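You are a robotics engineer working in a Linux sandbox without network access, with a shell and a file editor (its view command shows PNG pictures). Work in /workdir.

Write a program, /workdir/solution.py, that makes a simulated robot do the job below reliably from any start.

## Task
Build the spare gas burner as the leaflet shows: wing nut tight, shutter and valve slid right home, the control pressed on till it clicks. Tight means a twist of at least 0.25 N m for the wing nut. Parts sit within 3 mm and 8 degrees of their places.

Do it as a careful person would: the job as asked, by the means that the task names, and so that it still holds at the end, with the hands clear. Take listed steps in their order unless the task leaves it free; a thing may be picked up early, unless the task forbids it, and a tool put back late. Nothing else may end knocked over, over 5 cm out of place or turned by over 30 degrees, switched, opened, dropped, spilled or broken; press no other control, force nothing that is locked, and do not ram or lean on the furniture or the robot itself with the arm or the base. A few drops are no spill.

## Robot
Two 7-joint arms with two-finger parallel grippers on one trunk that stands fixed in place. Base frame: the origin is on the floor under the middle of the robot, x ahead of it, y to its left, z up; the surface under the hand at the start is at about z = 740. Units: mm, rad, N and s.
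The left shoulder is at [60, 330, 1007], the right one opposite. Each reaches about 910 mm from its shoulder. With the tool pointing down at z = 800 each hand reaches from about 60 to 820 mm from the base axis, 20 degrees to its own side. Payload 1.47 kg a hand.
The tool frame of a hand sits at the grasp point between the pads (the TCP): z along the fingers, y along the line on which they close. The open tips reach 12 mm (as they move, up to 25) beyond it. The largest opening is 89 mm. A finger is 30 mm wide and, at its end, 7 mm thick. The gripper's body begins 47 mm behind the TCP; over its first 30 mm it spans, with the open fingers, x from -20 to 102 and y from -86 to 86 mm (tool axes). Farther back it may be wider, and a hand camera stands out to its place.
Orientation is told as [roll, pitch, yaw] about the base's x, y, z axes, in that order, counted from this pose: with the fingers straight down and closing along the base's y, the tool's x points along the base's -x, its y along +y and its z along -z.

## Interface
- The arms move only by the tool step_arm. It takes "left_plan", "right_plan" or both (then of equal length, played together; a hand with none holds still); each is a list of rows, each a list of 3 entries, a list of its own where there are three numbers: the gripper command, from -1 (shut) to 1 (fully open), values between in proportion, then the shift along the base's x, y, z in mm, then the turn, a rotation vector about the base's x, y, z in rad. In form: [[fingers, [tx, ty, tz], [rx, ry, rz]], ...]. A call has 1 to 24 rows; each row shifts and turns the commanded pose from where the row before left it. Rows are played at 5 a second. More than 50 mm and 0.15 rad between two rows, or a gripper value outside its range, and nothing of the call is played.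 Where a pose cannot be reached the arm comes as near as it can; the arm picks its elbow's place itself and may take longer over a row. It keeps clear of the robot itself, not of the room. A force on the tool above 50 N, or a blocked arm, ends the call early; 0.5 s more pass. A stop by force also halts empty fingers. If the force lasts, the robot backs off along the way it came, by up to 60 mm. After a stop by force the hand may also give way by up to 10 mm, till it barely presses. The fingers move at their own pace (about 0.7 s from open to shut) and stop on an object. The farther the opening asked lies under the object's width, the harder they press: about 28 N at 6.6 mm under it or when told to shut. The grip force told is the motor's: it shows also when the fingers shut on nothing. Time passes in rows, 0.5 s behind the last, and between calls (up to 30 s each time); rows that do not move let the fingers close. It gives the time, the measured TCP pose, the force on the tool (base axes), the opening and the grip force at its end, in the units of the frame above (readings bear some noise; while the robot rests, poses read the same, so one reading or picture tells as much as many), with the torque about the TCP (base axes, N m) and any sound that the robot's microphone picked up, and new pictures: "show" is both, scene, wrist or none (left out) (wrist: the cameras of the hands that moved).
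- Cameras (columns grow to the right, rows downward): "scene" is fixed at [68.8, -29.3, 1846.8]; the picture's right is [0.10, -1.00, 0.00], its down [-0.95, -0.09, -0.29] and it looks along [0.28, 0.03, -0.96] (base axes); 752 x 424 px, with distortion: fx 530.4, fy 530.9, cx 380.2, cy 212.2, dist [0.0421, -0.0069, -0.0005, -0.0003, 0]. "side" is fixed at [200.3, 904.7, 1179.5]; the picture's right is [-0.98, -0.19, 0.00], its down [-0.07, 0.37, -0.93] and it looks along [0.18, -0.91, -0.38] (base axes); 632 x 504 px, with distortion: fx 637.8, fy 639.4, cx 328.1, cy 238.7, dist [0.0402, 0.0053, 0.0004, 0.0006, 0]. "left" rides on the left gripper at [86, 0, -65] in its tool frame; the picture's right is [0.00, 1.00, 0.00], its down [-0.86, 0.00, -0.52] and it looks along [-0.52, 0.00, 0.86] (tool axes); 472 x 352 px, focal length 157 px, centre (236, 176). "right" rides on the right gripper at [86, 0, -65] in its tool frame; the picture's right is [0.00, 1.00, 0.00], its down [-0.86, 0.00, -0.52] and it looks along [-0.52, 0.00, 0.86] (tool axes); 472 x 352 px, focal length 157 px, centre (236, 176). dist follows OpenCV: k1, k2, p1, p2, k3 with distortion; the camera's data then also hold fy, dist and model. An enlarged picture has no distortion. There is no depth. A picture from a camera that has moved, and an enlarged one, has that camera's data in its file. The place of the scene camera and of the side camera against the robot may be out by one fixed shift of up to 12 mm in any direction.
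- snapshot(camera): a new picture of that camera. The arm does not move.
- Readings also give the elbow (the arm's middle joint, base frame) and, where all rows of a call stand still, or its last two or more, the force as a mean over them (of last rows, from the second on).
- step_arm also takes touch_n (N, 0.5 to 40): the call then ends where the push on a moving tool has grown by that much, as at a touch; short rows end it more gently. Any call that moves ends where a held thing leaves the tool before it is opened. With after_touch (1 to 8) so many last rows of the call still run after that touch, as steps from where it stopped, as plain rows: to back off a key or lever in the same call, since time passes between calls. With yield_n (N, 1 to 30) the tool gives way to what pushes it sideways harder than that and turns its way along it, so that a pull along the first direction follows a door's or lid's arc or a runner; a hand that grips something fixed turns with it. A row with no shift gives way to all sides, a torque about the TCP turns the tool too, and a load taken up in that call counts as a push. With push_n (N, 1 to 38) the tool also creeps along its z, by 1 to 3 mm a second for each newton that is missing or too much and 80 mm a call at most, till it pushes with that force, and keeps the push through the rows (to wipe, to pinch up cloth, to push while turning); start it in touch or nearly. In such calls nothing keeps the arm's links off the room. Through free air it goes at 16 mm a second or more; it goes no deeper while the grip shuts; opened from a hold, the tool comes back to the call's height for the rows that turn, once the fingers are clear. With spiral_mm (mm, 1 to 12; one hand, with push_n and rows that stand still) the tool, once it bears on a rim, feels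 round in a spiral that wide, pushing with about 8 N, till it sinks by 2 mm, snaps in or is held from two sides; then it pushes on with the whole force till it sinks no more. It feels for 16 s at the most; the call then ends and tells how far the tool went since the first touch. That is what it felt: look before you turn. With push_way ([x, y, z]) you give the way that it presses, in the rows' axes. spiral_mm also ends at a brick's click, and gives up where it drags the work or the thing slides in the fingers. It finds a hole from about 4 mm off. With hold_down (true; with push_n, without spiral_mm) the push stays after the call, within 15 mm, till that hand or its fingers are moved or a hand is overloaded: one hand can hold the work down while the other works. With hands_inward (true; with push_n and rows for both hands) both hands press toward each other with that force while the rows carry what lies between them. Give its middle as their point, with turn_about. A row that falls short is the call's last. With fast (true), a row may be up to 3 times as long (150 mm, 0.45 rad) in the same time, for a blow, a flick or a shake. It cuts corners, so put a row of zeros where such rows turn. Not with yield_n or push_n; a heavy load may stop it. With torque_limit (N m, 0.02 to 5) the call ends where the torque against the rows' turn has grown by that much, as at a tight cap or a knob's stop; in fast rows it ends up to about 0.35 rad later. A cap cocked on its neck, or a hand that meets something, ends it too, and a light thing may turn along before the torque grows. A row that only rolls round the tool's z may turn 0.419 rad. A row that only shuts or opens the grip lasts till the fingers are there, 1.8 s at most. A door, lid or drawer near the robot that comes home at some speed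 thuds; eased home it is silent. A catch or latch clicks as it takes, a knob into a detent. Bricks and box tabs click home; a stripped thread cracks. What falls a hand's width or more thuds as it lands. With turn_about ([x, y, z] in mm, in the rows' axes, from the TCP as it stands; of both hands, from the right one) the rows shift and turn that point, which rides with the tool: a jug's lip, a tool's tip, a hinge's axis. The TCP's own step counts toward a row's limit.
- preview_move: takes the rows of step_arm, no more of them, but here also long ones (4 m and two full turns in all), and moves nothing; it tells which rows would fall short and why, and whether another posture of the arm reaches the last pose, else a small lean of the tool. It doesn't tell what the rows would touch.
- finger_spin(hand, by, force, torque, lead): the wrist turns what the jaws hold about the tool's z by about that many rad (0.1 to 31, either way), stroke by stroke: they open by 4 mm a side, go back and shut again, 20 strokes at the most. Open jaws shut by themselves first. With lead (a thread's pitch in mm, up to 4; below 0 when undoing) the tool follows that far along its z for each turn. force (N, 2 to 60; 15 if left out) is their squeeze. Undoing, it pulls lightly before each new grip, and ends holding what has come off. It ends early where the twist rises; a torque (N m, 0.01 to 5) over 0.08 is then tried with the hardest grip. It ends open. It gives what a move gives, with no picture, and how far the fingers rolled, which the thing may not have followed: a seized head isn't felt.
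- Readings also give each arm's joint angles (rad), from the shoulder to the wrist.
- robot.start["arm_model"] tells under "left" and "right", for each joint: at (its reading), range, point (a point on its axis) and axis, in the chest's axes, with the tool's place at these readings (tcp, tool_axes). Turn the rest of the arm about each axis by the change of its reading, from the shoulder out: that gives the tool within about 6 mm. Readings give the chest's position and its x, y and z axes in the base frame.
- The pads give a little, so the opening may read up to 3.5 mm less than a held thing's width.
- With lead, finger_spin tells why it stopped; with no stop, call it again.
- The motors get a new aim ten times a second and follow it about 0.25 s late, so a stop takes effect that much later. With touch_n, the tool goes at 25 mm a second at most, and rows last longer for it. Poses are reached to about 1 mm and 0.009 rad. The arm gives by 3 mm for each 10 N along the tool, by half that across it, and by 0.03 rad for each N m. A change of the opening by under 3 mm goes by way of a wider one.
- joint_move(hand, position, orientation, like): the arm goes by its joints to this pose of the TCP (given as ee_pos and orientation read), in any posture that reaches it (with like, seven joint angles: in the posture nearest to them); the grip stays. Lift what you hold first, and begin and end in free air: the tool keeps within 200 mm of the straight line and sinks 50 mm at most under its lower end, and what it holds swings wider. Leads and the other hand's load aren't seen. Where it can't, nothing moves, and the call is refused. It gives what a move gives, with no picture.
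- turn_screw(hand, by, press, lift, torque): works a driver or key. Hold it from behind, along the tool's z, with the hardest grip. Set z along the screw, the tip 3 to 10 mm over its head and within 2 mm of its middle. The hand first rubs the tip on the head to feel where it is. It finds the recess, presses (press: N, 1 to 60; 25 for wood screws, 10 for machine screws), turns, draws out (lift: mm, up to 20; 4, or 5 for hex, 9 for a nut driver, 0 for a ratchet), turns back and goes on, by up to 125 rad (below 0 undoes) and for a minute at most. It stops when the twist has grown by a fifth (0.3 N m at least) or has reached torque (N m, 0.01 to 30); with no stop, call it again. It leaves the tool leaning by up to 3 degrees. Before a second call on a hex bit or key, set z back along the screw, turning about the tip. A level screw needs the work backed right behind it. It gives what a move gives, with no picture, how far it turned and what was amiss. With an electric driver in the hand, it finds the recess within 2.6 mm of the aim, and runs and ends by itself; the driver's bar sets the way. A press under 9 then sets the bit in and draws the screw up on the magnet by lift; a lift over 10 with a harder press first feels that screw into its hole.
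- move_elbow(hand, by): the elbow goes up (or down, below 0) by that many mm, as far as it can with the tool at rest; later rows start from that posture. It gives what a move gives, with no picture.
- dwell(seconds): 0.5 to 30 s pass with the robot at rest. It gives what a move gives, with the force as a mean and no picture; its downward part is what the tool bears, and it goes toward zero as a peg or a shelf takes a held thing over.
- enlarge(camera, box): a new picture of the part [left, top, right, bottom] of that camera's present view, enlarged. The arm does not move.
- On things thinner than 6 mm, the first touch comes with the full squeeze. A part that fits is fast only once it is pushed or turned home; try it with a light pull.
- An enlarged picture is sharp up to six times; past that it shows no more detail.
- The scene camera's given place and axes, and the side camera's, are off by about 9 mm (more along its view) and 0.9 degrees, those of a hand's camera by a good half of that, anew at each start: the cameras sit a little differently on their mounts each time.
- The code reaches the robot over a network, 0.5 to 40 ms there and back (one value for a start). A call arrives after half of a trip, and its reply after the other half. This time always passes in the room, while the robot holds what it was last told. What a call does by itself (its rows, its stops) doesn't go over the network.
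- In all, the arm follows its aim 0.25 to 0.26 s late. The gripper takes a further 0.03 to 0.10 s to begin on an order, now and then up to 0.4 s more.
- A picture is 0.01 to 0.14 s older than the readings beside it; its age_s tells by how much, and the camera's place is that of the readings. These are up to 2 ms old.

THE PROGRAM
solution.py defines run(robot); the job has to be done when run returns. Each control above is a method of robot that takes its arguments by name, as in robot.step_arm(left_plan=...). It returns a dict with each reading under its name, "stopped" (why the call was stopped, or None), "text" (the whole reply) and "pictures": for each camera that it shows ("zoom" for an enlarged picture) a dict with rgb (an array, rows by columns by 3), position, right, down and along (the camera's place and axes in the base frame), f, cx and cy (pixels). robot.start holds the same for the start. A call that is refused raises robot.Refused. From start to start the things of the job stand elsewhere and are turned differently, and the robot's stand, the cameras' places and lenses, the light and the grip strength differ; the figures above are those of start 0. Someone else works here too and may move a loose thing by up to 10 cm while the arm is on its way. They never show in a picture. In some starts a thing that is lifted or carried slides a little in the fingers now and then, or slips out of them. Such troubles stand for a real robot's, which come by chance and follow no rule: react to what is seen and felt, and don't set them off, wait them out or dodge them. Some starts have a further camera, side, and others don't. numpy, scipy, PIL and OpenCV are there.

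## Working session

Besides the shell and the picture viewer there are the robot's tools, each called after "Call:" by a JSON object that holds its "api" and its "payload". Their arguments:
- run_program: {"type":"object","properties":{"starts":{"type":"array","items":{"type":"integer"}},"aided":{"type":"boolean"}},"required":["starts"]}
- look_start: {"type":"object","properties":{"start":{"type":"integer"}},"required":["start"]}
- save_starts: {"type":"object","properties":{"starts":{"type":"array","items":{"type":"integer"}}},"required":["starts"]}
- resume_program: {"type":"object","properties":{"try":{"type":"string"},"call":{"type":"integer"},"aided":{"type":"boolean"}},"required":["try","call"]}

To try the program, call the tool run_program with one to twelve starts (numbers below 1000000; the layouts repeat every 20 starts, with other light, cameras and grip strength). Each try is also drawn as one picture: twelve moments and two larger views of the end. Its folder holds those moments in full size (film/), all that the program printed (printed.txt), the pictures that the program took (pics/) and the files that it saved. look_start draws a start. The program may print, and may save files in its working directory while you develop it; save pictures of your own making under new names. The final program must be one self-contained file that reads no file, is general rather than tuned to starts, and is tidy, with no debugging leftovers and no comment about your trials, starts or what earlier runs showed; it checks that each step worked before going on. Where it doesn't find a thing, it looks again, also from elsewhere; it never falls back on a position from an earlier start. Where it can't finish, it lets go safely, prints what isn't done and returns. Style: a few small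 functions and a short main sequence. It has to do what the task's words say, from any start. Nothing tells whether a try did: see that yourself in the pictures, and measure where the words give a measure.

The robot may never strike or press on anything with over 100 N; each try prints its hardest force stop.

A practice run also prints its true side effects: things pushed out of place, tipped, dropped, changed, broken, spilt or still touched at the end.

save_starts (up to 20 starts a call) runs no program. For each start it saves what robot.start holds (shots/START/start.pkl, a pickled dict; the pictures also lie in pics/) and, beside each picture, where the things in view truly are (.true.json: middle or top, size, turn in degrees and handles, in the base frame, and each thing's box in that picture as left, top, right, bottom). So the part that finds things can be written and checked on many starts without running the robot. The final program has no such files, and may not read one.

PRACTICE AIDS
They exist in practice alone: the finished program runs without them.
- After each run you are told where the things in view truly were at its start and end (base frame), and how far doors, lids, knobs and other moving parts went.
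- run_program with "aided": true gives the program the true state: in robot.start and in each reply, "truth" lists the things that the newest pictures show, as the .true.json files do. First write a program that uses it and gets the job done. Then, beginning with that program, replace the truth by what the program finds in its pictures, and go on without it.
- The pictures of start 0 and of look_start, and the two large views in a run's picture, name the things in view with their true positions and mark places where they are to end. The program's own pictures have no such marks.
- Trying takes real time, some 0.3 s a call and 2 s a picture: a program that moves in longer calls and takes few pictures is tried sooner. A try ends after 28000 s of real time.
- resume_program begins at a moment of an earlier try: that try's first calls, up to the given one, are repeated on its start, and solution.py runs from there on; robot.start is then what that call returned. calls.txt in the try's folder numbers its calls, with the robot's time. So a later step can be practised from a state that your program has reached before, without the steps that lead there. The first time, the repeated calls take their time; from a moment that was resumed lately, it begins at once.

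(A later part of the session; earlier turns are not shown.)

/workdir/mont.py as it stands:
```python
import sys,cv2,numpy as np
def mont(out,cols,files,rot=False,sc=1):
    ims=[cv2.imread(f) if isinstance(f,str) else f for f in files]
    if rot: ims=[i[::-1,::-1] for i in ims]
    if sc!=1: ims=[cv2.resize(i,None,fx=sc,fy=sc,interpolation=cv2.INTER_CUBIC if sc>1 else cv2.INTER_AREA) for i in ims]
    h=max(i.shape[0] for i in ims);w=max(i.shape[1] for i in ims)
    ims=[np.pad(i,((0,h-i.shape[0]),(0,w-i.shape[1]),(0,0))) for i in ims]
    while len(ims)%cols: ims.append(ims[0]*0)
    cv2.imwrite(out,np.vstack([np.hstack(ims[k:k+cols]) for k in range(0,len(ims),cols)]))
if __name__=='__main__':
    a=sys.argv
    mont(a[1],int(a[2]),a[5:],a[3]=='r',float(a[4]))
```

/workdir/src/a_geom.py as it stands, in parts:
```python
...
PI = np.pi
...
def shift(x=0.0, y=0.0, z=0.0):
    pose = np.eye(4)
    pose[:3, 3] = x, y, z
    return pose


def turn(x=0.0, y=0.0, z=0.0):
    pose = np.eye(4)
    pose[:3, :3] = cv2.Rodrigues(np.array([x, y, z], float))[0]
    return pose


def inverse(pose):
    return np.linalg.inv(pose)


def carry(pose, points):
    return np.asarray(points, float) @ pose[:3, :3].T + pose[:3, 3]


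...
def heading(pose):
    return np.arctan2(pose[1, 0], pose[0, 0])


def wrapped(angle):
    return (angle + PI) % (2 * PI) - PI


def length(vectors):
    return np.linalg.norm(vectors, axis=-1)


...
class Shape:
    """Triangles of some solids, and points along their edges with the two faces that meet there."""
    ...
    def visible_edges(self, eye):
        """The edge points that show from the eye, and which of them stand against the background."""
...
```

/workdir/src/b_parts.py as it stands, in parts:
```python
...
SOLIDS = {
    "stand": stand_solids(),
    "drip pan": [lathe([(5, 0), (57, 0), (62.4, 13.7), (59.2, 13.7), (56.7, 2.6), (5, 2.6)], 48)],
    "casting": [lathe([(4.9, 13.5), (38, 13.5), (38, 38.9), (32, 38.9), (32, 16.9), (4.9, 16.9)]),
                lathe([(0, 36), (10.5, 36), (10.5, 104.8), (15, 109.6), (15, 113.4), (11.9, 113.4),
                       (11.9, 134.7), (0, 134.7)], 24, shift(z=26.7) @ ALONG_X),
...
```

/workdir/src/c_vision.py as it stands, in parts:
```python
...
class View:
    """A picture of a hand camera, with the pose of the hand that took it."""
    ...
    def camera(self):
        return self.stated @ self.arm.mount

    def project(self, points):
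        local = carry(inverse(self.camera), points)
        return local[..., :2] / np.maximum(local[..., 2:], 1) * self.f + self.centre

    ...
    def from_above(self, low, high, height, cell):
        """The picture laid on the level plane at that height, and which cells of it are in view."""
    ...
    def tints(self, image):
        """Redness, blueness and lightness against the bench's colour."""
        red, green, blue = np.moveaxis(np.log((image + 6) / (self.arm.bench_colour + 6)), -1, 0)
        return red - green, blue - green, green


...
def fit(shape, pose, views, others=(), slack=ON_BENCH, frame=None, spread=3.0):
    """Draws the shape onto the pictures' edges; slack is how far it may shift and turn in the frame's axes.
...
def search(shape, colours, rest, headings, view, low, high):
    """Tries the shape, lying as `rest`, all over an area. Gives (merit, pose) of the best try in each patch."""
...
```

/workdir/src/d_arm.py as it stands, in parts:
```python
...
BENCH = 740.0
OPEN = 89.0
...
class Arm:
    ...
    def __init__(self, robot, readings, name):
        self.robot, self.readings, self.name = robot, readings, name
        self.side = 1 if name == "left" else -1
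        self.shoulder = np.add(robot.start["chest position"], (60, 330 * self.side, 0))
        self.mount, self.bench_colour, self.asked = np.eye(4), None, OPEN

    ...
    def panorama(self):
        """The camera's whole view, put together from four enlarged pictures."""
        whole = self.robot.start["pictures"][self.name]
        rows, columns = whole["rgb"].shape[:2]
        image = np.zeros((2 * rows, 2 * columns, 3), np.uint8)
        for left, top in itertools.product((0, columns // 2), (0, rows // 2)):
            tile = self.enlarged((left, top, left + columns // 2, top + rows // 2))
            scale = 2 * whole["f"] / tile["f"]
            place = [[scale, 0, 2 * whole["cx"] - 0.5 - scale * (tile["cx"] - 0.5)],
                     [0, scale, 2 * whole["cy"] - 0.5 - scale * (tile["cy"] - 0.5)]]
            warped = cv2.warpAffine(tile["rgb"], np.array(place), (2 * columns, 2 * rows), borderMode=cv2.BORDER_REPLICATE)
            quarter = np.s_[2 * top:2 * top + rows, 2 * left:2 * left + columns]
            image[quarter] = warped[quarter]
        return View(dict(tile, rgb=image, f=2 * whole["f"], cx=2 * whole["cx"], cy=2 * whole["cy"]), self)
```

Call:
{"api": "run_program", "payload": {"starts": [1,2,6,7,10,13,16,19]}}

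```text
start 1: the program ran to its end; ended at 29 s after 36 calls; force stops 0; side effects: none; picture: runs/007_start1/film.png
truly, at the start (base frame, mm): burner stand middle [623.0, -32.0, 798.0], turned -87.0 degrees; drip pan middle [492.0, -460.0, 747.0], turned -73.0 degrees; burner casting middle [425.0, 7.0, 760.0], turned -90.0 degrees; flame ring middle [606.0, -239.0, 749.0], turned 0.0 degrees; burner cap middle [647.0, -459.0, 747.0], turned -143.0 degrees; wind shield middle [739.0, 269.0, 770.0], turned -35.0 degrees; gas valve middle [468.0, -219.0, 769.0], turned 60.0 degrees; air shutter middle [454.0, -139.0, 761.0], turned 6.0 degrees; pot support middle [469.0, 315.0, 793.0], turned -166.0 degrees; pot support middle [480.0, 272.0, 793.0], turned -166.0 degrees; pot support middle [491.0, 230.0, 793.0], turned -166.0 degrees; pot support middle [502.0, 187.0, 793.0], turned -166.0 degrees; wing nut middle [672.0, -362.0, 749.0], turned -158.0 degrees; gas control middle [412.0, -295.0, 749.0], turned -65.0 degrees; support holder middle [477.0, 249.0, 760.0], turned -76.0 degrees; shutter rest middle [454.0, -139.0, 745.0], turned -84.0 degrees
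truly, at the end (base frame, mm): burner stand middle [623.0, -32.0, 798.0], turned -87.0 degrees; drip pan middle [492.0, -460.0, 747.0], turned -73.0 degrees; burner casting middle [425.0, 7.0, 760.0], turned -90.0 degrees; flame ring middle [606.0, -239.0, 749.0], turned 0.0 degrees; burner cap middle [647.0, -459.0, 747.0], turned -143.0 degrees; wind shield middle [739.0, 269.0, 770.0], turned -35.0 degrees; gas valve middle [468.0, -219.0, 769.0], turned 60.0 degrees; air shutter middle [454.0, -139.0, 761.0], turned 6.0 degrees; pot support middle [469.0, 315.0, 793.0], turned -166.0 degrees; pot support middle [480.0, 272.0, 793.0], turned -166.0 degrees; pot support middle [491.0, 230.0, 793.0], turned -166.0 degrees; pot support middle [502.0, 187.0, 793.0], turned -166.0 degrees; wing nut middle [672.0, -362.0, 749.0], turned -158.0 degrees; gas control middle [412.0, -295.0, 749.0], turned -65.0 degrees; support holder middle [477.0, 249.0, 760.0], turned -76.0 degrees
[-0.056, -0.429, -0.525, 2.25, -0.211, 1.276, -1.723] -1.9234909626593646
[0.581, -0.773, -0.934, 2.225, -0.604, 1.464, -1.358] -1.9139201132907346
None [ 478.5  408.8 1026.1] [0.175, -0.185, -0.328, 2.058, -0.07, 1.262, -1.698] -1.7523353979733125
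None [ 479.6  184.1 1026.1] [0.368, -0.119, -0.033, 2.0, -0.003, 1.255, -1.232] -1.2362036224719923
None [ 484.4  -33.8 1024.6] [0.571, 0.286, 0.166, 1.518, -0.047, 1.342, -0.831] -0.8623861937387831
None [ 481.4 -404.4 1025.5] [1.08, -0.417, -1.073, 2.04, -0.375, 1.328, -1.431] -1.7473867162996486
None [ 480.3 -185.8 1022.4] [1.279, -0.183, -0.881, 2.002, -0.148, 1.26, -1.122] -1.2440154491565925
None [ 480.2   32.6 1028.2] [1.332, 0.346, -0.761, 1.522, 0.244, 1.372, -1.018] -0.858073029348168

start 2: the program ran to its end; ended at 30 s after 36 calls; force stops 0; side effects: none; picture: runs/007_start2/film.png
truly, at the start (base frame, mm): burner stand middle [489.0, -51.0, 798.0], turned 88.0 degrees; drip pan middle [401.0, -393.0, 747.0], turned 123.0 degrees; burner casting middle [276.0, 68.0, 760.0], turned -63.0 degrees; flame ring middle [658.0, -265.0, 749.0], turned 100.0 degrees; burner cap middle [545.0, -347.0, 747.0], turned -178.0 degrees; wind shield middle [506.0, 390.0, 770.0], turned -143.0 degrees; gas valve middle [334.0, -216.0, 769.0], turned 64.0 degrees; air shutter middle [272.0, -80.0, 761.0], turned 23.0 degrees; pot support middle [325.0, 411.0, 793.0], turned -173.0 degrees; pot support middle [330.0, 367.0, 793.0], turned -173.0 degrees; pot support middle [336.0, 323.0, 793.0], turned -173.0 degrees; pot support middle [341.0, 280.0, 793.0], turned -173.0 degrees; wing nut middle [389.0, -241.0, 749.0], turned -74.0 degrees; gas control middle [274.0, -184.0, 749.0], turned 69.0 degrees; leaflet middle [731.0, 74.0, 873.0], turned -91.0 degrees; shutter rest middle [272.0, -80.0, 745.0], turned -67.0 degrees
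truly, at the end (base frame, mm): burner stand middle [489.0, -51.0, 798.0], turned 88.0 degrees; drip pan middle [401.0, -393.0, 747.0], turned 123.0 degrees; burner casting middle [276.0, 68.0, 760.0], turned -63.0 degrees; flame ring middle [658.0, -265.0, 749.0], turned 100.0 degrees; burner cap middle [545.0, -347.0, 747.0], turned -178.0 degrees; wind shield middle [506.0, 390.0, 770.0], turned -143.0 degrees; gas valve middle [334.0, -216.0, 769.0], turned 64.0 degrees; air shutter middle [272.0, -80.0, 761.0], turned 23.0 degrees; pot support middle [325.0, 411.0, 793.0], turned -173.0 degrees; pot support middle [330.0, 367.0, 793.0], turned -173.0 degrees; pot support middle [336.0, 323.0, 793.0], turned -173.0 degrees; pot support middle [341.0, 280.0, 793.0], turned -173.0 degrees; wing nut middle [389.0, -241.0, 749.0], turned -74.0 degrees; gas control middle [274.0, -184.0, 749.0], turned 69.0 degrees; support holder middle [324.0, 344.0, 760.0], turned -83.0 degrees
[-0.033, -0.438, -0.538, 2.248, -0.227, 1.283, -1.707] -1.9153658560209428
[0.564, -0.745, -0.934, 2.222, -0.579, 1.442, -1.384] -1.920685501947673
None [ 480.6  406.3 1025.3] [0.201, -0.18, -0.353, 2.053, -0.063, 1.262, -1.7] -1.7556639987816318
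None [ 479.2  186.8 1024.4] [0.391, -0.117, -0.058, 2.004, -0.009, 1.257, -1.234] -1.2412843574952914
None [ 479.4  -34.9 1024.8] [0.593, 0.269, 0.147, 1.539, -0.045, 1.333, -0.824] -0.8505740122158771
None [ 480.4 -406.5 1026.5] [1.035, -0.389, -1.047, 2.04, -0.346, 1.323, -1.459] -1.75118864892821
None [ 478.8 -185.1 1026.1] [1.203, -0.18, -0.803, 2.002, -0.141, 1.265, -1.122] -1.2341002524851128
None [ 480.9   33.9 1023.6] [1.302, 0.339, -0.716, 1.534, 0.223, 1.349, -1.005] -0.8573609895646639

start 6: the program ran to its end; ended at 28 s after 36 calls; force stops 0; side effects: none; picture: runs/007_start6/film.png
truly, at the start (base frame, mm): burner stand middle [584.0, -54.0, 798.0], turned -88.0 degrees; drip pan middle [498.0, -359.0, 747.0], turned -97.0 degrees; burner casting middle [415.0, 8.0, 760.0], turned -88.0 degrees; flame ring middle [686.0, -270.0, 749.0], turned 94.0 degrees; burner cap middle [719.0, -468.0, 747.0], turned 8.0 degrees; wind shield middle [660.0, 276.0, 770.0], turned -17.0 degrees; gas valve middle [426.0, -193.0, 769.0], turned -55.0 degrees; air shutter middle [450.0, -120.0, 761.0], turned 0.0 degrees; pot support middle [438.0, 292.0, 793.0], turned -175.0 degrees; pot support middle [442.0, 248.0, 793.0], turned -175.0 degrees; pot support middle [445.0, 204.0, 793.0], turned -175.0 degrees; pot support middle [449.0, 161.0, 793.0], turned -175.0 degrees; wing nut middle [730.0, -173.0, 749.0], turned 63.0 degrees; gas control middle [388.0, -270.0, 749.0], turned 92.0 degrees; shutter rest middle [450.0, -120.0, 745.0], turned -90.0 degrees; support holder middle [435.0, 226.0, 760.0], turned -85.0 degrees
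truly, at the end (base frame, mm): burner stand middle [584.0, -54.0, 798.0], turned -88.0 degrees; drip pan middle [498.0, -359.0, 747.0], turned -97.0 degrees; burner casting middle [415.0, 8.0, 760.0], turned -88.0 degrees; flame ring middle [686.0, -270.0, 749.0], turned 94.0 degrees; burner cap middle [719.0, -468.0, 747.0], turned 8.0 degrees; wind shield middle [660.0, 276.0, 770.0], turned -17.0 degrees; gas valve middle [426.0, -193.0, 769.0], turned -55.0 degrees; air shutter middle [450.0, -120.0, 761.0], turned 0.0 degrees; pot support middle [438.0, 292.0, 793.0], turned -175.0 degrees; pot support middle [442.0, 248.0, 793.0], turned -175.0 degrees; pot support middle [445.0, 204.0, 793.0], turned -175.0 degrees; pot support middle [449.0, 161.0, 793.0], turned -175.0 degrees; wing nut middle [730.0, -173.0, 749.0], turned 63.0 degrees; gas control middle [388.0, -270.0, 749.0], turned 92.0 degrees; support holder middle [435.0, 226.0, 760.0], turned -85.0 degrees
[-0.349, -0.386, -0.274, 2.255, -0.11, 1.262, -1.815] -1.9139990580048263
[0.611, -0.78, -0.953, 2.206, -0.611, 1.475, -1.351] -1.9172017258685408
None [ 479.8  405.6 1024.7] [-0.117, -0.176, -0.058, 2.065, -0.007, 1.251, -1.74] -1.7488221260992889
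None [ 480.4  186.1 1024.3] [0.096, -0.12, 0.222, 2.005, 0.028, 1.251, -1.265] -1.2413865729702507
None [ 479.4  -34.5 1025.5] [0.36, 0.291, 0.424, 1.531, -0.122, 1.347, -0.775] -0.8547737180981656
None [ 478.5 -405.5 1025.2] [1.082, -0.436, -1.068, 2.049, -0.393, 1.332, -1.421] -1.752209439159168
None [ 480.9 -186.6 1023.9] [1.302, -0.187, -0.902, 1.997, -0.152, 1.269, -1.112] -1.2399100990930212
None [ 479.9   35.  1023.7] [1.349, 0.353, -0.777, 1.531, 0.248, 1.358, -1.021] -0.8577909970715236

start 7: the program ran to its end; ended at 23 s after 36 calls; force stops 0; side effects: none; picture: runs/007_start7/film.png
truly, at the start (base frame, mm): burner stand middle [553.0, -89.0, 798.0], turned -86.0 degrees; drip pan middle [418.0, -505.0, 747.0], turned -81.0 degrees; burner casting middle [339.0, 58.0, 760.0], turned 62.0 degrees; flame ring middle [648.0, -367.0, 749.0], turned -161.0 degrees; burner cap middle [525.0, -341.0, 747.0], turned 123.0 degrees; wind shield middle [556.0, 303.0, 770.0], turned -112.0 degrees; gas valve middle [406.0, -210.0, 769.0], turned 77.0 degrees; air shutter middle [336.0, -168.0, 761.0], turned -22.0 degrees; pot support middle [382.0, 331.0, 793.0], turned 173.0 degrees; pot support middle [377.0, 287.0, 793.0], turned 173.0 degrees; pot support middle [372.0, 244.0, 793.0], turned 173.0 degrees; pot support middle [367.0, 200.0, 793.0], turned 173.0 degrees; wing nut middle [397.0, -356.0, 749.0], turned -102.0 degrees; gas control middle [400.0, -281.0, 749.0], turned -33.0 degrees; support holder middle [366.0, 267.0, 760.0], turned -97.0 degrees; shutter rest middle [336.0, -168.0, 745.0], turned -112.0 degrees
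truly, at the end (base frame, mm): burner stand middle [553.0, -89.0, 798.0], turned -86.0 degrees; drip pan middle [418.0, -505.0, 747.0], turned -81.0 degrees; burner casting middle [339.0, 58.0, 760.0], turned 62.0 degrees; flame ring middle [648.0, -367.0, 749.0], turned -161.0 degrees; burner cap middle [525.0, -341.0, 747.0], turned 123.0 degrees; wind shield middle [556.0, 303.0, 770.0], turned -112.0 degrees; gas valve middle [406.0, -210.0, 769.0], turned 77.0 degrees; air shutter middle [336.0, -168.0, 761.0], turned -22.0 degrees; pot support middle [382.0, 331.0, 793.0], turned 173.0 degrees; pot support middle [377.0, 287.0, 793.0], turned 173.0 degrees; pot support middle [372.0, 244.0, 793.0], turned 173.0 degrees; pot support middle [367.0, 200.0, 793.0], turned 173.0 degrees; wing nut middle [397.0, -356.0, 749.0], turned -102.0 degrees; gas control middle [400.0, -281.0, 749.0], turned -33.0 degrees; support holder middle [366.0, 267.0, 760.0], turned -97.0 degrees
[0.119, -0.489, -0.656, 2.25, -0.305, 1.299, -1.642] -1.9205820311439352
[-3.03, -1.909, 0.445, 2.044, 1.358, 2.712, 3.06] -1.9638398000694641
None [ 480.   405.9 1025. ] [0.37, -0.195, -0.504, 2.056, -0.099, 1.264, -1.662] -1.7442500685768623
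None [ 481.2  184.7 1023.3] [0.548, -0.115, -0.206, 2.004, -0.021, 1.248, -1.223] -1.242815356550052
None [ 482.4  -30.4 1029. ] [0.787, 0.269, -0.096, 1.527, 0.026, 1.347, -0.881] -0.8649297326456047
None [ 370.9 -536.3 1024.3] [-3.04, -1.92, 0.436, 2.042, 1.372, 2.724, 3.061] -1.9618693051531553
None [ 370.5 -535.3 1024.3] [-3.037, -1.92, 0.436, 2.044, 1.368, 2.724, 3.061] -1.9607286268350053
None [ 370.5 -535.3 1024.3] [-3.039, -1.92, 0.436, 2.044, 1.368, 2.724, 3.061] -1.9607286268350053

start 10: the program ran to its end; ended at 28 s after 36 calls; force stops 0; side effects: none; picture: runs/007_start10/film.png
truly, at the start (base frame, mm): burner stand middle [502.0, 70.0, 798.0], turned -90.0 degrees; drip pan middle [318.0, -400.0, 747.0], turned -3.0 degrees; burner casting middle [315.0, 220.0, 760.0], turned -110.0 degrees; flame ring middle [561.0, -208.0, 749.0], turned -68.0 degrees; burner cap middle [469.0, -358.0, 747.0], turned -19.0 degrees; wind shield middle [537.0, 366.0, 770.0], turned -89.0 degrees; gas valve middle [350.0, -113.0, 769.0], turned 159.0 degrees; air shutter middle [274.0, -6.0, 761.0], turned 1.0 degrees; pot support middle [385.0, 478.0, 793.0], turned 152.0 degrees; pot support middle [364.0, 439.0, 793.0], turned 152.0 degrees; pot support middle [344.0, 400.0, 793.0], turned 152.0 degrees; pot support middle [324.0, 361.0, 793.0], turned 152.0 degrees; wing nut middle [348.0, -175.0, 749.0], turned 84.0 degrees; gas control middle [410.0, -259.0, 749.0], turned -110.0 degrees; shutter rest middle [274.0, -6.0, 745.0], turned -89.0 degrees; leaflet middle [743.0, 16.0, 873.0], turned -89.0 degrees
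truly, at the end (base frame, mm): burner stand middle [502.0, 70.0, 798.0], turned -90.0 degrees; drip pan middle [318.0, -400.0, 747.0], turned -3.0 degrees; burner casting middle [315.0, 220.0, 760.0], turned -110.0 degrees; flame ring middle [561.0, -208.0, 749.0], turned -68.0 degrees; burner cap middle [469.0, -358.0, 747.0], turned -19.0 degrees; wind shield middle [537.0, 366.0, 770.0], turned -89.0 degrees; gas valve middle [350.0, -113.0, 769.0], turned 159.0 degrees; air shutter middle [274.0, -6.0, 761.0], turned 1.0 degrees; pot support middle [385.0, 478.0, 793.0], turned 152.0 degrees; pot support middle [364.0, 439.0, 793.0], turned 152.0 degrees; pot support middle [344.0, 400.0, 793.0], turned 152.0 degrees; pot support middle [324.0, 361.0, 793.0], turned 152.0 degrees; wing nut middle [348.0, -175.0, 749.0], turned 84.0 degrees; gas control middle [410.0, -259.0, 749.0], turned -110.0 degrees; support holder middle [346.0, 423.0, 760.0], turned -118.0 degrees
[0.269, -0.529, -0.764, 2.229, -0.368, 1.325, -1.576] -1.9117981256693097
[0.637, -0.81, -0.96, 2.208, -0.639, 1.492, -1.33] -1.918505413197459
None [ 479.   405.2 1028.1] [0.534, -0.223, -0.648, 2.051, -0.14, 1.278, -1.627] -1.745832209867248
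None [ 477.9  189.2 1023.2] [0.691, -0.133, -0.346, 2.014, -0.045, 1.255, -1.206] -1.2434798944244048
None [ 480.3  -33.4 1026.5] [0.915, 0.272, -0.237, 1.534, 0.063, 1.339, -0.902] -0.8597468096535432
None [ 481.4 -404.  1024.6] [1.161, -0.473, -1.119, 2.033, -0.435, 1.354, -1.372] -1.7359216551346757
None [ 478.3 -188.9 1027.2] [1.354, -0.22, -0.944, 1.998, -0.178, 1.281, -1.103] -1.255930035633817
None [ 482.1   33.9 1023.3] [1.401, 0.384, -0.859, 1.524, 0.29, 1.368, -1.047] -0.8540894052121466

start 13: the program ran to its end; ended at 30 s after 36 calls; force stops 0; side effects: none; picture: runs/007_start13/film.png
truly, at the start (base frame, mm): burner stand middle [500.0, 53.0, 798.0], turned 90.0 degrees; drip pan middle [310.0, -329.0, 747.0], turned -99.0 degrees; burner casting middle [330.0, 175.0, 760.0], turned -85.0 degrees; flame ring middle [499.0, -175.0, 749.0], turned 7.0 degrees; burner cap middle [540.0, -351.0, 747.0], turned -48.0 degrees; wind shield middle [556.0, 387.0, 770.0], turned 143.0 degrees; gas valve middle [358.0, -10.0, 769.0], turned -98.0 degrees; air shutter middle [298.0, 43.0, 761.0], turned 19.0 degrees; pot support middle [352.0, 441.0, 793.0], turned -178.0 degrees; pot support middle [353.0, 397.0, 793.0], turned -178.0 degrees; pot support middle [354.0, 353.0, 793.0], turned -178.0 degrees; pot support middle [355.0, 309.0, 793.0], turned -178.0 degrees; wing nut middle [347.0, -108.0, 749.0], turned -170.0 degrees; gas control middle [370.0, -173.0, 749.0], turned -10.0 degrees; support holder middle [345.0, 374.0, 760.0], turned -88.0 degrees; shutter rest middle [298.0, 43.0, 745.0], turned -71.0 degrees
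truly, at the end (base frame, mm): burner stand middle [500.0, 53.0, 798.0], turned 90.0 degrees; drip pan middle [310.0, -329.0, 747.0], turned -99.0 degrees; burner casting middle [330.0, 175.0, 760.0], turned -85.0 degrees; flame ring middle [499.0, -175.0, 749.0], turned 7.0 degrees; burner cap middle [540.0, -351.0, 747.0], turned -48.0 degrees; wind shield middle [556.0, 387.0, 770.0], turned 143.0 degrees; gas valve middle [358.0, -10.0, 769.0], turned -98.0 degrees; air shutter middle [298.0, 43.0, 761.0], turned 19.0 degrees; pot support middle [352.0, 441.0, 793.0], turned -178.0 degrees; pot support middle [353.0, 397.0, 793.0], turned -178.0 degrees; pot support middle [354.0, 353.0, 793.0], turned -178.0 degrees; pot support middle [355.0, 309.0, 793.0], turned -178.0 degrees; wing nut middle [347.0, -108.0, 749.0], turned -170.0 degrees; gas control middle [370.0, -173.0, 749.0], turned -10.0 degrees; support holder middle [345.0, 374.0, 760.0], turned -88.0 degrees
[0.613, -0.78, -0.953, 2.206, -0.613, 1.478, -1.351] -1.91475780554671
[0.318, -0.562, -0.799, 2.227, -0.403, 1.344, -1.548] -1.9156807742021518
None [ 481.   405.6 1023.9] [1.093, -0.429, -1.08, 2.046, -0.391, 1.325, -1.419] -1.7467679855548526
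None [ 479.2  186.7 1025. ] [1.265, -0.197, -0.866, 2.007, -0.154, 1.262, -1.114] -1.2417743696775934
None [ 478.9  -34.2 1024.5] [1.342, 0.346, -0.766, 1.536, 0.243, 1.358, -1.014] -0.853602529213564
None [ 479.8 -404.8 1024.9] [0.606, -0.232, -0.71, 2.054, -0.157, 1.272, -1.614] -1.747655008780345
None [ 479.4 -186.5 1024.4] [0.757, -0.134, -0.403, 2.012, -0.056, 1.248, -1.194] -1.2400726218365263
None [ 480.3   35.5 1024.8] [0.965, 0.286, -0.297, 1.525, 0.082, 1.346, -0.908] -0.8524840847558588

start 16: the program ran to its end; ended at 29 s after 36 calls; force stops 0; side effects: none; picture: runs/007_start16/film.png
truly, at the start (base frame, mm): burner stand middle [515.0, 111.0, 798.0], turned -88.0 degrees; drip pan middle [416.0, -394.0, 747.0], turned 176.0 degrees; burner casting middle [280.0, 157.0, 760.0], turned -91.0 degrees; flame ring middle [597.0, -264.0, 749.0], turned -111.0 degrees; burner cap middle [592.0, -385.0, 747.0], turned -112.0 degrees; wind shield middle [526.0, 411.0, 770.0], turned -64.0 degrees; gas valve middle [370.0, 5.0, 769.0], turned -68.0 degrees; air shutter middle [318.0, -70.0, 761.0], turned 18.0 degrees; pot support middle [347.0, 485.0, 793.0], turned 172.0 degrees; pot support middle [341.0, 441.0, 793.0], turned 172.0 degrees; pot support middle [335.0, 398.0, 793.0], turned 172.0 degrees; pot support middle [329.0, 354.0, 793.0], turned 172.0 degrees; wing nut middle [351.0, -128.0, 749.0], turned -149.0 degrees; gas control middle [427.0, -133.0, 749.0], turned 158.0 degrees; support holder middle [329.0, 421.0, 760.0], turned -98.0 degrees; shutter rest middle [318.0, -70.0, 745.0], turned -72.0 degrees
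truly, at the end (base frame, mm): burner stand middle [515.0, 111.0, 798.0], turned -88.0 degrees; drip pan middle [416.0, -394.0, 747.0], turned 176.0 degrees; burner casting middle [280.0, 157.0, 760.0], turned -91.0 degrees; flame ring middle [597.0, -264.0, 749.0], turned -111.0 degrees; burner cap middle [592.0, -385.0, 747.0], turned -112.0 degrees; wind shield middle [526.0, 411.0, 770.0], turned -64.0 degrees; gas valve middle [370.0, 5.0, 769.0], turned -68.0 degrees; air shutter middle [318.0, -70.0, 761.0], turned 18.0 degrees; pot support middle [347.0, 485.0, 793.0], turned 172.0 degrees; pot support middle [341.0, 441.0, 793.0], turned 172.0 degrees; pot support middle [335.0, 398.0, 793.0], turned 172.0 degrees; pot support middle [329.0, 354.0, 793.0], turned 172.0 degrees; wing nut middle [351.0, -128.0, 749.0], turned -149.0 degrees; gas control middle [427.0, -133.0, 749.0], turned 158.0 degrees; support holder middle [329.0, 421.0, 760.0], turned -98.0 degrees
[0.487, -0.696, -0.899, 2.225, -0.529, 1.415, -1.442] -1.9343634587536203
[0.171, -0.497, -0.698, 2.239, -0.319, 1.307, -1.628] -1.923104686857026
None [ 484.2  405.6 1024.2] [0.918, -0.309, -0.97, 2.042, -0.267, 1.285, -1.522] -1.7446919275468515
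None [ 479.   186.9 1026.1] [1.042, -0.152, -0.668, 1.998, -0.096, 1.267, -1.162] -1.24247514808884
None [ 479.5  -33.3 1022.8] [1.19, 0.307, -0.574, 1.541, 0.175, 1.344, -0.97] -0.8578393566593512
None [ 481.8 -404.1 1024.6] [0.424, -0.197, -0.548, 2.053, -0.11, 1.262, -1.649] -1.7399325832537749
None [ 477.2 -187.2 1025.1] [0.593, -0.131, -0.25, 2.011, -0.031, 1.257, -1.216] -1.243656388050499
None [ 479.6   33.3 1024.3] [0.752, 0.267, -0.047, 1.539, 0.014, 1.337, -0.867] -0.8594278593955362

start 19: the program ran to its end; ended at 31 s after 36 calls; force stops 0; side effects: none; picture: runs/007_start19/film.png
truly, at the start (base frame, mm): burner stand middle [627.0, 32.0, 798.0], turned -86.0 degrees; drip pan middle [435.0, -357.0, 747.0], turned 180.0 degrees; burner casting middle [438.0, 128.0, 760.0], turned -85.0 degrees; flame ring middle [721.0, -207.0, 749.0], turned 88.0 degrees; burner cap middle [515.0, -204.0, 747.0], turned -13.0 degrees; wind shield middle [732.0, 363.0, 770.0], turned -7.0 degrees; gas valve middle [455.0, -82.0, 769.0], turned 14.0 degrees; air shutter middle [464.0, -2.0, 761.0], turned -6.0 degrees; pot support middle [450.0, 453.0, 793.0], turned -155.0 degrees; pot support middle [469.0, 413.0, 793.0], turned -155.0 degrees; pot support middle [488.0, 374.0, 793.0], turned -155.0 degrees; pot support middle [507.0, 334.0, 793.0], turned -155.0 degrees; wing nut middle [584.0, -333.0, 749.0], turned -70.0 degrees; gas control middle [425.0, -168.0, 749.0], turned -10.0 degrees; shutter rest middle [464.0, -2.0, 745.0], turned -96.0 degrees; support holder middle [471.0, 390.0, 760.0], turned -65.0 degrees
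truly, at the end (base frame, mm): burner stand middle [627.0, 32.0, 798.0], turned -86.0 degrees; drip pan middle [435.0, -357.0, 747.0], turned 180.0 degrees; burner casting middle [438.0, 128.0, 760.0], turned -85.0 degrees; flame ring middle [721.0, -207.0, 749.0], turned 88.0 degrees; burner cap middle [515.0, -204.0, 747.0], turned -13.0 degrees; wind shield middle [732.0, 363.0, 770.0], turned -7.0 degrees; gas valve middle [455.0, -82.0, 769.0], turned 14.0 degrees; air shutter middle [464.0, -2.0, 761.0], turned -6.0 degrees; pot support middle [450.0, 453.0, 793.0], turned -155.0 degrees; pot support middle [469.0, 413.0, 793.0], turned -155.0 degrees; pot support middle [488.0, 374.0, 793.0], turned -155.0 degrees; pot support middle [507.0, 334.0, 793.0], turned -155.0 degrees; wing nut middle [584.0, -333.0, 749.0], turned -70.0 degrees; gas control middle [425.0, -168.0, 749.0], turned -10.0 degrees; support holder middle [471.0, 390.0, 760.0], turned -65.0 degrees
[0.265, -0.538, -0.766, 2.232, -0.37, 1.332, -1.583] -1.926159639541014
[0.372, -0.593, -0.829, 2.225, -0.435, 1.365, -1.515] -1.9137637981425266
None [ 480.9  403.8 1024.4] [0.536, -0.218, -0.644, 2.058, -0.145, 1.264, -1.618] -1.7347949720732139
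None [ 479.5  186.  1024.7] [0.696, -0.126, -0.346, 2.004, -0.042, 1.257, -1.206] -1.2410578200002536
None [ 479.9  -33.4 1025.3] [0.913, 0.272, -0.234, 1.539, 0.061, 1.335, -0.901] -0.8592036740728606
None [ 479.5 -407.1 1025.3] [0.677, -0.253, -0.775, 2.056, -0.183, 1.272, -1.6] -1.7557661001432308
None [ 480.  -185.6 1023.5] [0.826, -0.129, -0.466, 2.004, -0.061, 1.253, -1.189] -1.239583104531028
None [ 478.9   32.5 1024.7] [1.014, 0.276, -0.356, 1.545, 0.098, 1.337, -0.923] -0.8566818687516591
```

```bash
cd /workdir; cat > off.py <<'E'
import os
os.environ['OMP_NUM_THREADS']=os.environ['OPENBLAS_NUM_THREADS']='1'
import glob,pickle,json,sys,time
from types import SimpleNamespace as NS
from mont import mont
for f in sorted(glob.glob('/workdir/src/*.py')): exec(open(f).read())
np.set_printoptions(suppress=True,linewidth=170,precision=3)
def load(d,only=None):
    L=pickle.load(open(d+'/log.pkl','rb'));arms={n:NS(name=n,mount=np.eye(4),bench_colour=None) for n in('left','right')};V=[]
    for i,l in enumerate(L):
        if only is not None and i not in only: V.append(None);continue
        a=arms[l['name']];a.pose=l['pose'];a.opening=l['opening'];p=dict(l['picture']);p['rgb']=cv2.imdecode(p['rgb'],1);v=View(p,a);v.rgb=p['rgb'];V.append(v)
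    return V,arms
def draw(v,things,im=None):
    im=v.rgb[:,:,::-1].copy() if im is None else im
    for sh,pose in things:
        i=sh.visible_edges(carry(inverse(pose),v.camera[:3,3]))[0]
        for q in v.project(carry(pose,sh.points[i])): cv2.circle(im,tuple((np.clip(q,-999,9999)*16).astype(int)),10,(0,255,0),-1,cv2.LINE_AA,4)
    return im
E
python3 -c "
from off import *
ims=[]
for d in sorted(glob.glob('runs/0*'))[-8:]:
    V,_=load(d);ims+=[V[i].rgb[:470,:,::-1] for i in(1,4)];print([round(v.grain,1) for v in V])
mont('pics/a.png',4,ims,sc=.5)"
```

```text
[np.float32(1.9), np.float32(1.8), np.float32(1.8), np.float32(1.9), np.float32(2.0), np.float32(1.9)]
[np.float32(1.8), np.float32(1.9), np.float32(1.8), np.float32(1.7), np.float32(1.8), np.float32(1.8)]
[np.float32(1.9), np.float32(2.0), np.float32(1.9), np.float32(1.6), np.float32(1.9), np.float32(2.0)]
[np.float32(1.7), np.float32(1.8), np.float32(1.5), np.float32(1.7), np.float32(1.7), np.float32(1.9)]
[np.float32(1.8), np.float32(1.9), np.float32(1.9), np.float32(1.7), np.float32(1.8), np.float32(1.9)]
[np.float32(1.7), np.float32(1.7), np.float32(1.7), np.float32(1.6), np.float32(1.7), np.float32(1.6)]
[np.float32(1.8), np.float32(1.8), np.float32(1.9), np.float32(1.9), np.float32(2.0), np.float32(2.0)]
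[np.float32(1.8), np.float32(1.9), np.float32(1.9), np.float32(1.9), np.float32(1.9), np.float32(1.9)]
```

View /workdir/pics/a.png

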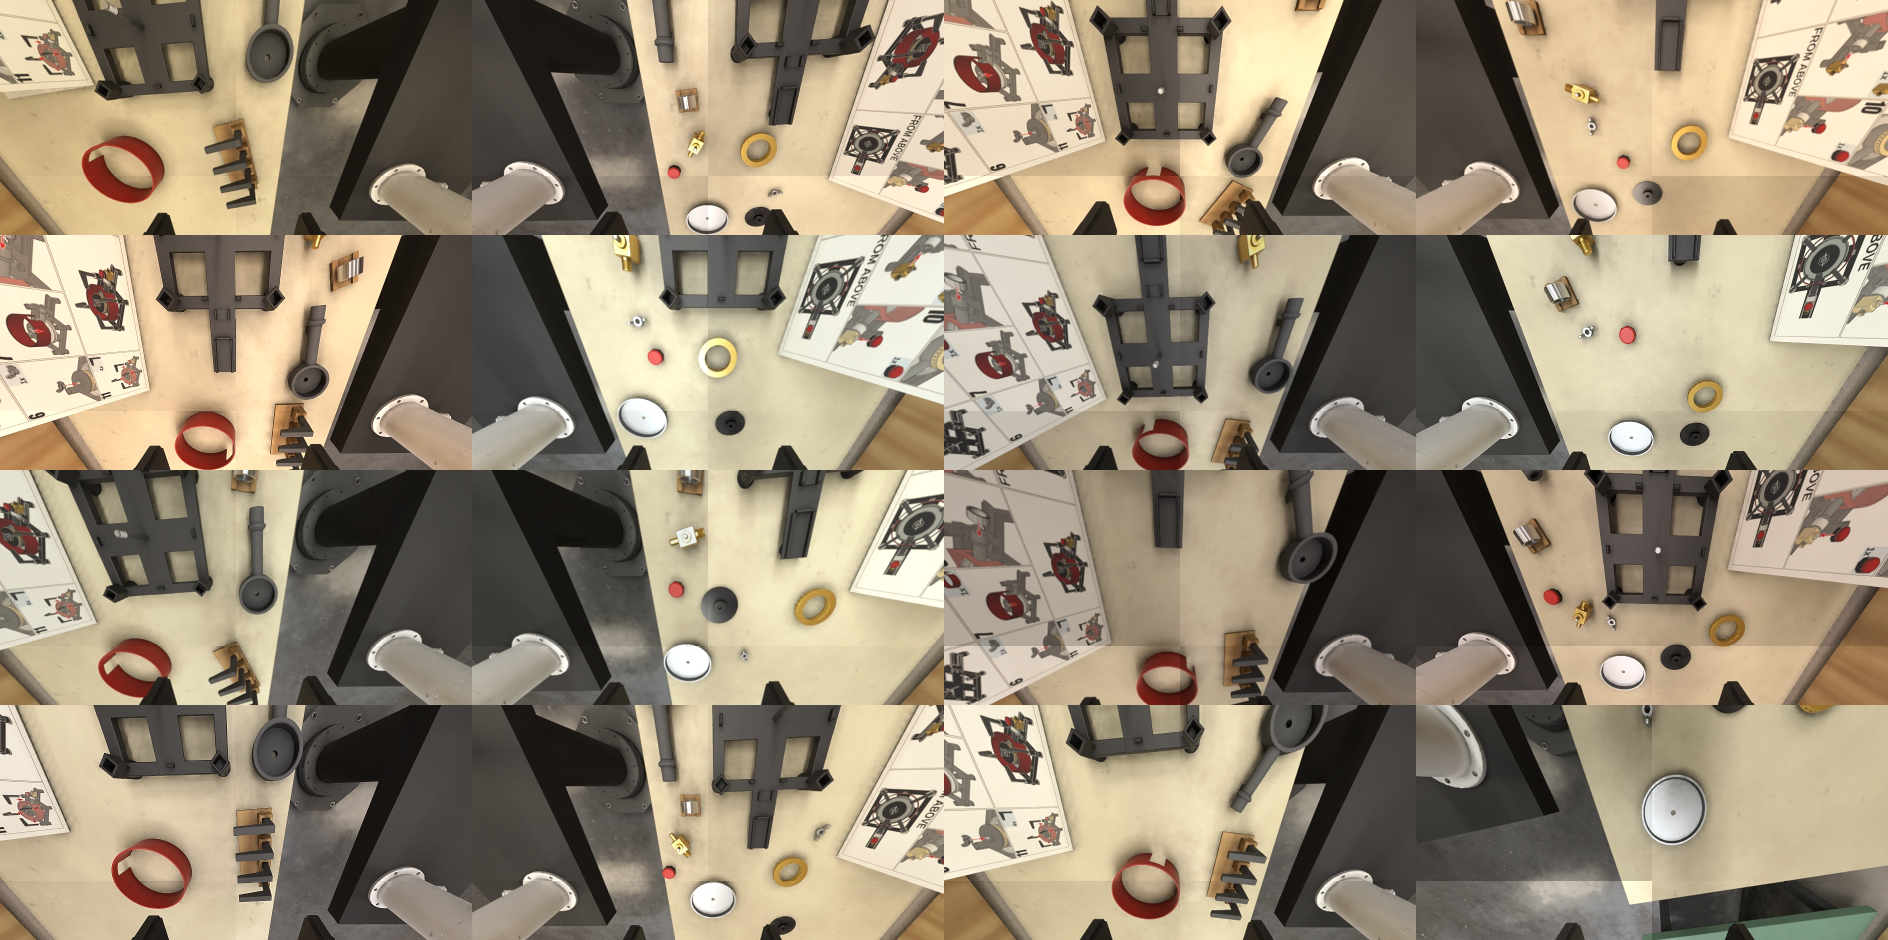

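```bash
cd /workdir; python3 - <<'E'
s=open('src/c_vision.py').read()
s=s.replace('''        red, green, blue = np.moveaxis(np.log((image + 6) / (self.arm.bench_colour + 6)), -1, 0)
''','''        y = np.clip(self.camera[1, 3], -250, 250)
        colours, shown = self.from_above((330, y - 330), (690, y + 330), BENCH, 10)
        colours = colours[shown]
        bench = np.median(colours[colours[:, 0] >= np.median(colours[:, 0])], 0)
        red, green, blue = np.moveaxis(np.log((image + 6) / (bench + 6)), -1, 0)
''')
open('src/c_vision.py','w').write(s)
s=open('src/d_arm.py').read()
s=s.replace('whole = self.robot.start["pictures"][self.name]','whole = self.robot.snapshot(camera=self.name)["pictures"][self.name]')
s=s.replace("np.zeros((2 * rows, 2 * columns, 3), np.uint8)","cv2.resize(whole[\"rgb\"], None, fx=2, fy=2)")
s=s.replace("image[quarter] = warped[quarter]","image[quarter] = np.minimum(warped[quarter] * (image[quarter].mean() / warped[quarter].mean()), 255)")
s=s.replace("self.mount, self.bench_colour, self.asked = np.eye(4), None, OPEN","self.mount, self.asked = np.eye(4), OPEN")
open('src/d_arm.py','w').write(s)
E
cat >> off.py <<'E'
def truth(n):
    T={}
    for f in glob.glob(f'/workdir/shots/{n%20}/pics/*.true.json'):
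        for t in json.load(open(f))['things']: T[t['name']]=t
    out={}
    for k,nm,dx,dy in[('stand','burner stand',-51,0),('drip pan',)*2+(0,0),('casting','burner casting',-48.4,0),('flame ring',)*2+(0,0),('cap','burner cap',0,0),('wing nut',)*2+(0,0),('wind shield',)*2+(0,0),('shutter on rest','shutter rest',0,0),('valve','gas valve',0,0),('control','gas control',0,0),('full holder','support holder',20,-90)]:
        if nm in T: t=T[nm];out[k]=shift(*t['centre'][:2],740)@turn(z=np.radians(t['yaw']+dy))@shift(dx)
    return out
E
cat > t_search.py <<'E'
from off import *
K={'stand':(['dark'],1),'drip pan':(['steel'],0),'casting':(['dark'],1),'flame ring':(['brass'],0),'cap':(['dark'],0),'wing nut':(['steel','dark'],2),'wind shield':(['red'],1),'shutter on rest':(['wood','steel'],2),'valve':(['brass'],1),'control':(['red','dark'],0),'full holder':(['wood','dark'],1)}
SH={k:Shape(SOLIDS[k],Shape(SOLIDS[k]).radius/14) for k in K}
for d in sys.argv[1:]:
    n=int(d.split('start')[1]);V,_=load(d,range(6));V=V[:6];tr=truth(n);print(d)
    for k,(col,sym) in K.items():
        t=time.time();H=np.arange(0,2*PI/sym,PI/18) if sym else [0];C=[]
        for i,v in enumerate(V): C+=[(m,p,i) for m,p in search(SH[k],col,shift(z=740),H,v,(210,-650),(820,620))]
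        C.sort(key=lambda c:-c[0]);ok=lambda c:length(c[1][:3,3]-tr[k][:3,3])<15
        far=lambda c:length(carry(c[1],SH[k].middle)-carry(tr[k],SH[k].middle))>1.3*SH[k].radius
        s=f'  {k:16}'
        for c in([c for c in C if ok(c)][:1]+[c for c in C if far(c)][:1]):
            p,sc=fit(SH[k],c[1],[V[c[2]]],slack=np.array([30,30,6,.01,.01,.5]),spread=5);s+=f" {'T' if ok(c) else 'F'} {c[0]:.2f} fit {sc:.2f} yaw {np.degrees(wrapped((heading(p)-heading(tr[k]))*sym)):4.0f} |"
        print(s,c[1][:2,3].round(),len(C),round(time.time()-t,1))
E
(python3 t_search.py runs/007_start{1,2} > o1.txt &  python3 t_search.py runs/007_start{13,19} > o2.txt; wait); cat o1.txt o2.txt
```

```text
runs/007_start1
  stand            T 0.78 fit 0.55 yaw    1 | F 0.56 fit 0.08 yaw -170 | [457. 172.] 140 11.3
  drip pan         T 0.97 fit 0.66 yaw    0 | F 0.69 fit 0.12 yaw    0 | [ 839. -235.] 348 0.9
  casting          T 0.90 fit 0.72 yaw   -0 | F 0.67 fit 0.23 yaw  161 | [ 586. -210.] 378 24.3
  flame ring       T 0.98 fit 0.84 yaw    0 | F 0.65 fit 0.17 yaw    0 | [780.  52.] 141 0.6
  cap              T 0.89 fit 0.72 yaw    0 | F 0.78 fit 0.49 yaw    0 | [408.  58.] 351 0.9
  wing nut         T 0.71 fit 0.33 yaw    0 | F 0.76 fit 0.19 yaw  -81 | [870.  82.] 393 9.2
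  wind shield      T 0.92 fit 0.64 yaw  -26 | F 0.46 fit 0.08 yaw   -4 | [ 777. -119.] 40 2.3
  shutter on rest  T 0.78 fit 0.71 yaw    1 | F 0.75 fit 0.23 yaw  145 | [785.  74.] 373 9.3
  valve            T 0.79 fit 0.46 yaw   -1 | F 0.68 fit 0.35 yaw  -59 | [824.  90.] 118 6.0
  control          T 0.90 fit 0.54 yaw    0 | F 0.72 fit 0.30 yaw    0 | [ 840. -218.] 409 1.7
  full holder      T 0.77 fit 0.55 yaw    1 | F 0.67 fit 0.11 yaw -103 | [589. 100.] 354 17.7
runs/007_start2
  stand            T 0.86 fit 0.60 yaw    0 | F 0.57 fit 0.07 yaw  173 | [721.  52.] 104 8.2
  drip pan         T 0.97 fit 0.93 yaw    0 | F 0.74 fit 0.07 yaw    0 | [703.  10.] 298 0.8
  casting          T 0.81 fit 0.59 yaw    0 | F 0.71 fit 0.23 yaw   85 | [ 540. -344.] 278 17.6
  flame ring       T 0.96 fit 0.67 yaw    0 | F 0.56 fit 0.17 yaw    0 | [699.  -5.] 118 0.5
  cap              T 0.88 fit 0.77 yaw    0 | F 0.67 fit 0.22 yaw    0 | [243. 108.] 274 0.8
  wing nut         T 0.78 fit 0.52 yaw    0 | F 0.80 fit 0.20 yaw  -40 | [750.  21.] 353 8.4
  wind shield      T 0.87 fit 0.61 yaw   18 | F 0.49 fit 0.06 yaw   46 | [834. 241.] 43 2.6
  shutter on rest  T 0.82 fit 0.50 yaw   -1 | F 0.76 fit 0.16 yaw  166 | [687.  -7.] 342 9.2
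  valve            T 0.85 fit 0.57 yaw   -1 | F 0.62 fit 0.07 yaw  -42 | [757. 326.] 108 5.7
  control          T 0.94 fit 0.62 yaw    0 | F 0.75 fit 0.24 yaw    0 | [688.  -7.] 324 1.5
runs/007_start13
  stand            T 0.83 fit 0.55 yaw    0 | F 0.54 fit 0.08 yaw  -92 | [688. 169.] 109 8.9
  drip pan         T 0.97 fit 0.72 yaw    0 | F 0.72 fit 0.12 yaw    0 | [700. -75.] 301 0.8
  casting          T 0.82 fit 0.69 yaw    1 | F 0.70 fit 0.20 yaw   43 | [ 539. -348.] 295 18.9
  flame ring       T 0.91 fit 0.62 yaw    0 | F 0.58 fit 0.32 yaw    0 | [322. 223.] 87 0.5
  cap              T 0.84 fit 0.78 yaw    0 | F 0.75 fit 0.42 yaw    0 | [308. 234.] 272 0.8
  wing nut         T 0.80 fit 0.45 yaw    4 | F 0.79 fit 0.28 yaw  149 | [745. -82.] 356 8.6
  wind shield      T 0.92 fit 0.58 yaw   27 | F 0.50 fit 0.10 yaw   97 | [813.   6.] 45 2.5
  shutter on rest  T 0.82 fit 0.72 yaw    2 | F 0.75 fit 0.28 yaw  -59 | [ 658. -153.] 307 7.7
  valve            T 0.82 fit 0.45 yaw   -1 | F 0.61 fit 0.09 yaw  135 | [302.  34.] 90 4.8
  control          T 0.93 fit 0.74 yaw    0 | F 0.77 fit 0.32 yaw    0 | [684. -61.] 329 1.4
  full holder      T 0.85 fit 0.50 yaw    0 | F 0.67 fit 0.13 yaw  -94 | [500.  79.] 290 14.9
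runs/007_start19
  stand            T 0.77 fit 0.60 yaw    0 | F 0.57 fit 0.06 yaw    6 | [360.  52.] 135 10.7
  drip pan         T 0.94 fit 0.40 yaw    0 | F 0.68 fit 0.08 yaw    0 | [ 839. -109.] 353 0.8
  casting          T 0.81 fit 0.75 yaw    0 | F 0.71 fit 0.20 yaw -157 | [ 503. -198.] 382 24.7
  flame ring       T 0.96 fit 0.58 yaw    0 | F 0.57 fit 0.13 yaw    0 | [ 813. -145.] 89 0.5
  cap              T 0.84 fit 0.79 yaw    0 | F 0.74 fit 0.53 yaw    0 | [417. 184.] 354 0.9
  wing nut         T 0.75 fit 0.40 yaw    1 | F 0.78 fit 0.25 yaw   75 | [829. -52.] 406 9.6
  wind shield      T 0.93 fit 0.73 yaw  -85 | F 0.46 fit 0.05 yaw  145 | [822. 249.] 30 1.9
  shutter on rest  T 0.74 fit 0.41 yaw    1 | F 0.74 fit 0.30 yaw   -3 | [ 800. -153.] 369 10.0
  valve            T 0.73 fit 0.36 yaw  180 | F 0.66 fit 0.12 yaw  -98 | [483. 321.] 83 4.5
  control          T 0.96 fit 0.44 yaw    0 | F 0.78 fit 0.36 yaw    0 | [842. -58.] 400 1.6
  full holder      T 0.79 fit 0.47 yaw    0 | F 0.64 fit 0.17 yaw -109 | [628. 163.] 346 18.1Traceback (most recent call last):
  File "/workdir/t_search.py", line 12, in <module>
    for c in([c for c in C if ok(c)][:1]+[c for c in C if far(c)][:1]):
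                              ~~^^^
  File "/workdir/t_search.py", line 9, in <lambda>
    C.sort(key=lambda c:-c[0]);ok=lambda c:length(c[1][:3,3]-tr[k][:3,3])<15
                                                             ~~^^^
KeyError: 'full holder'
```

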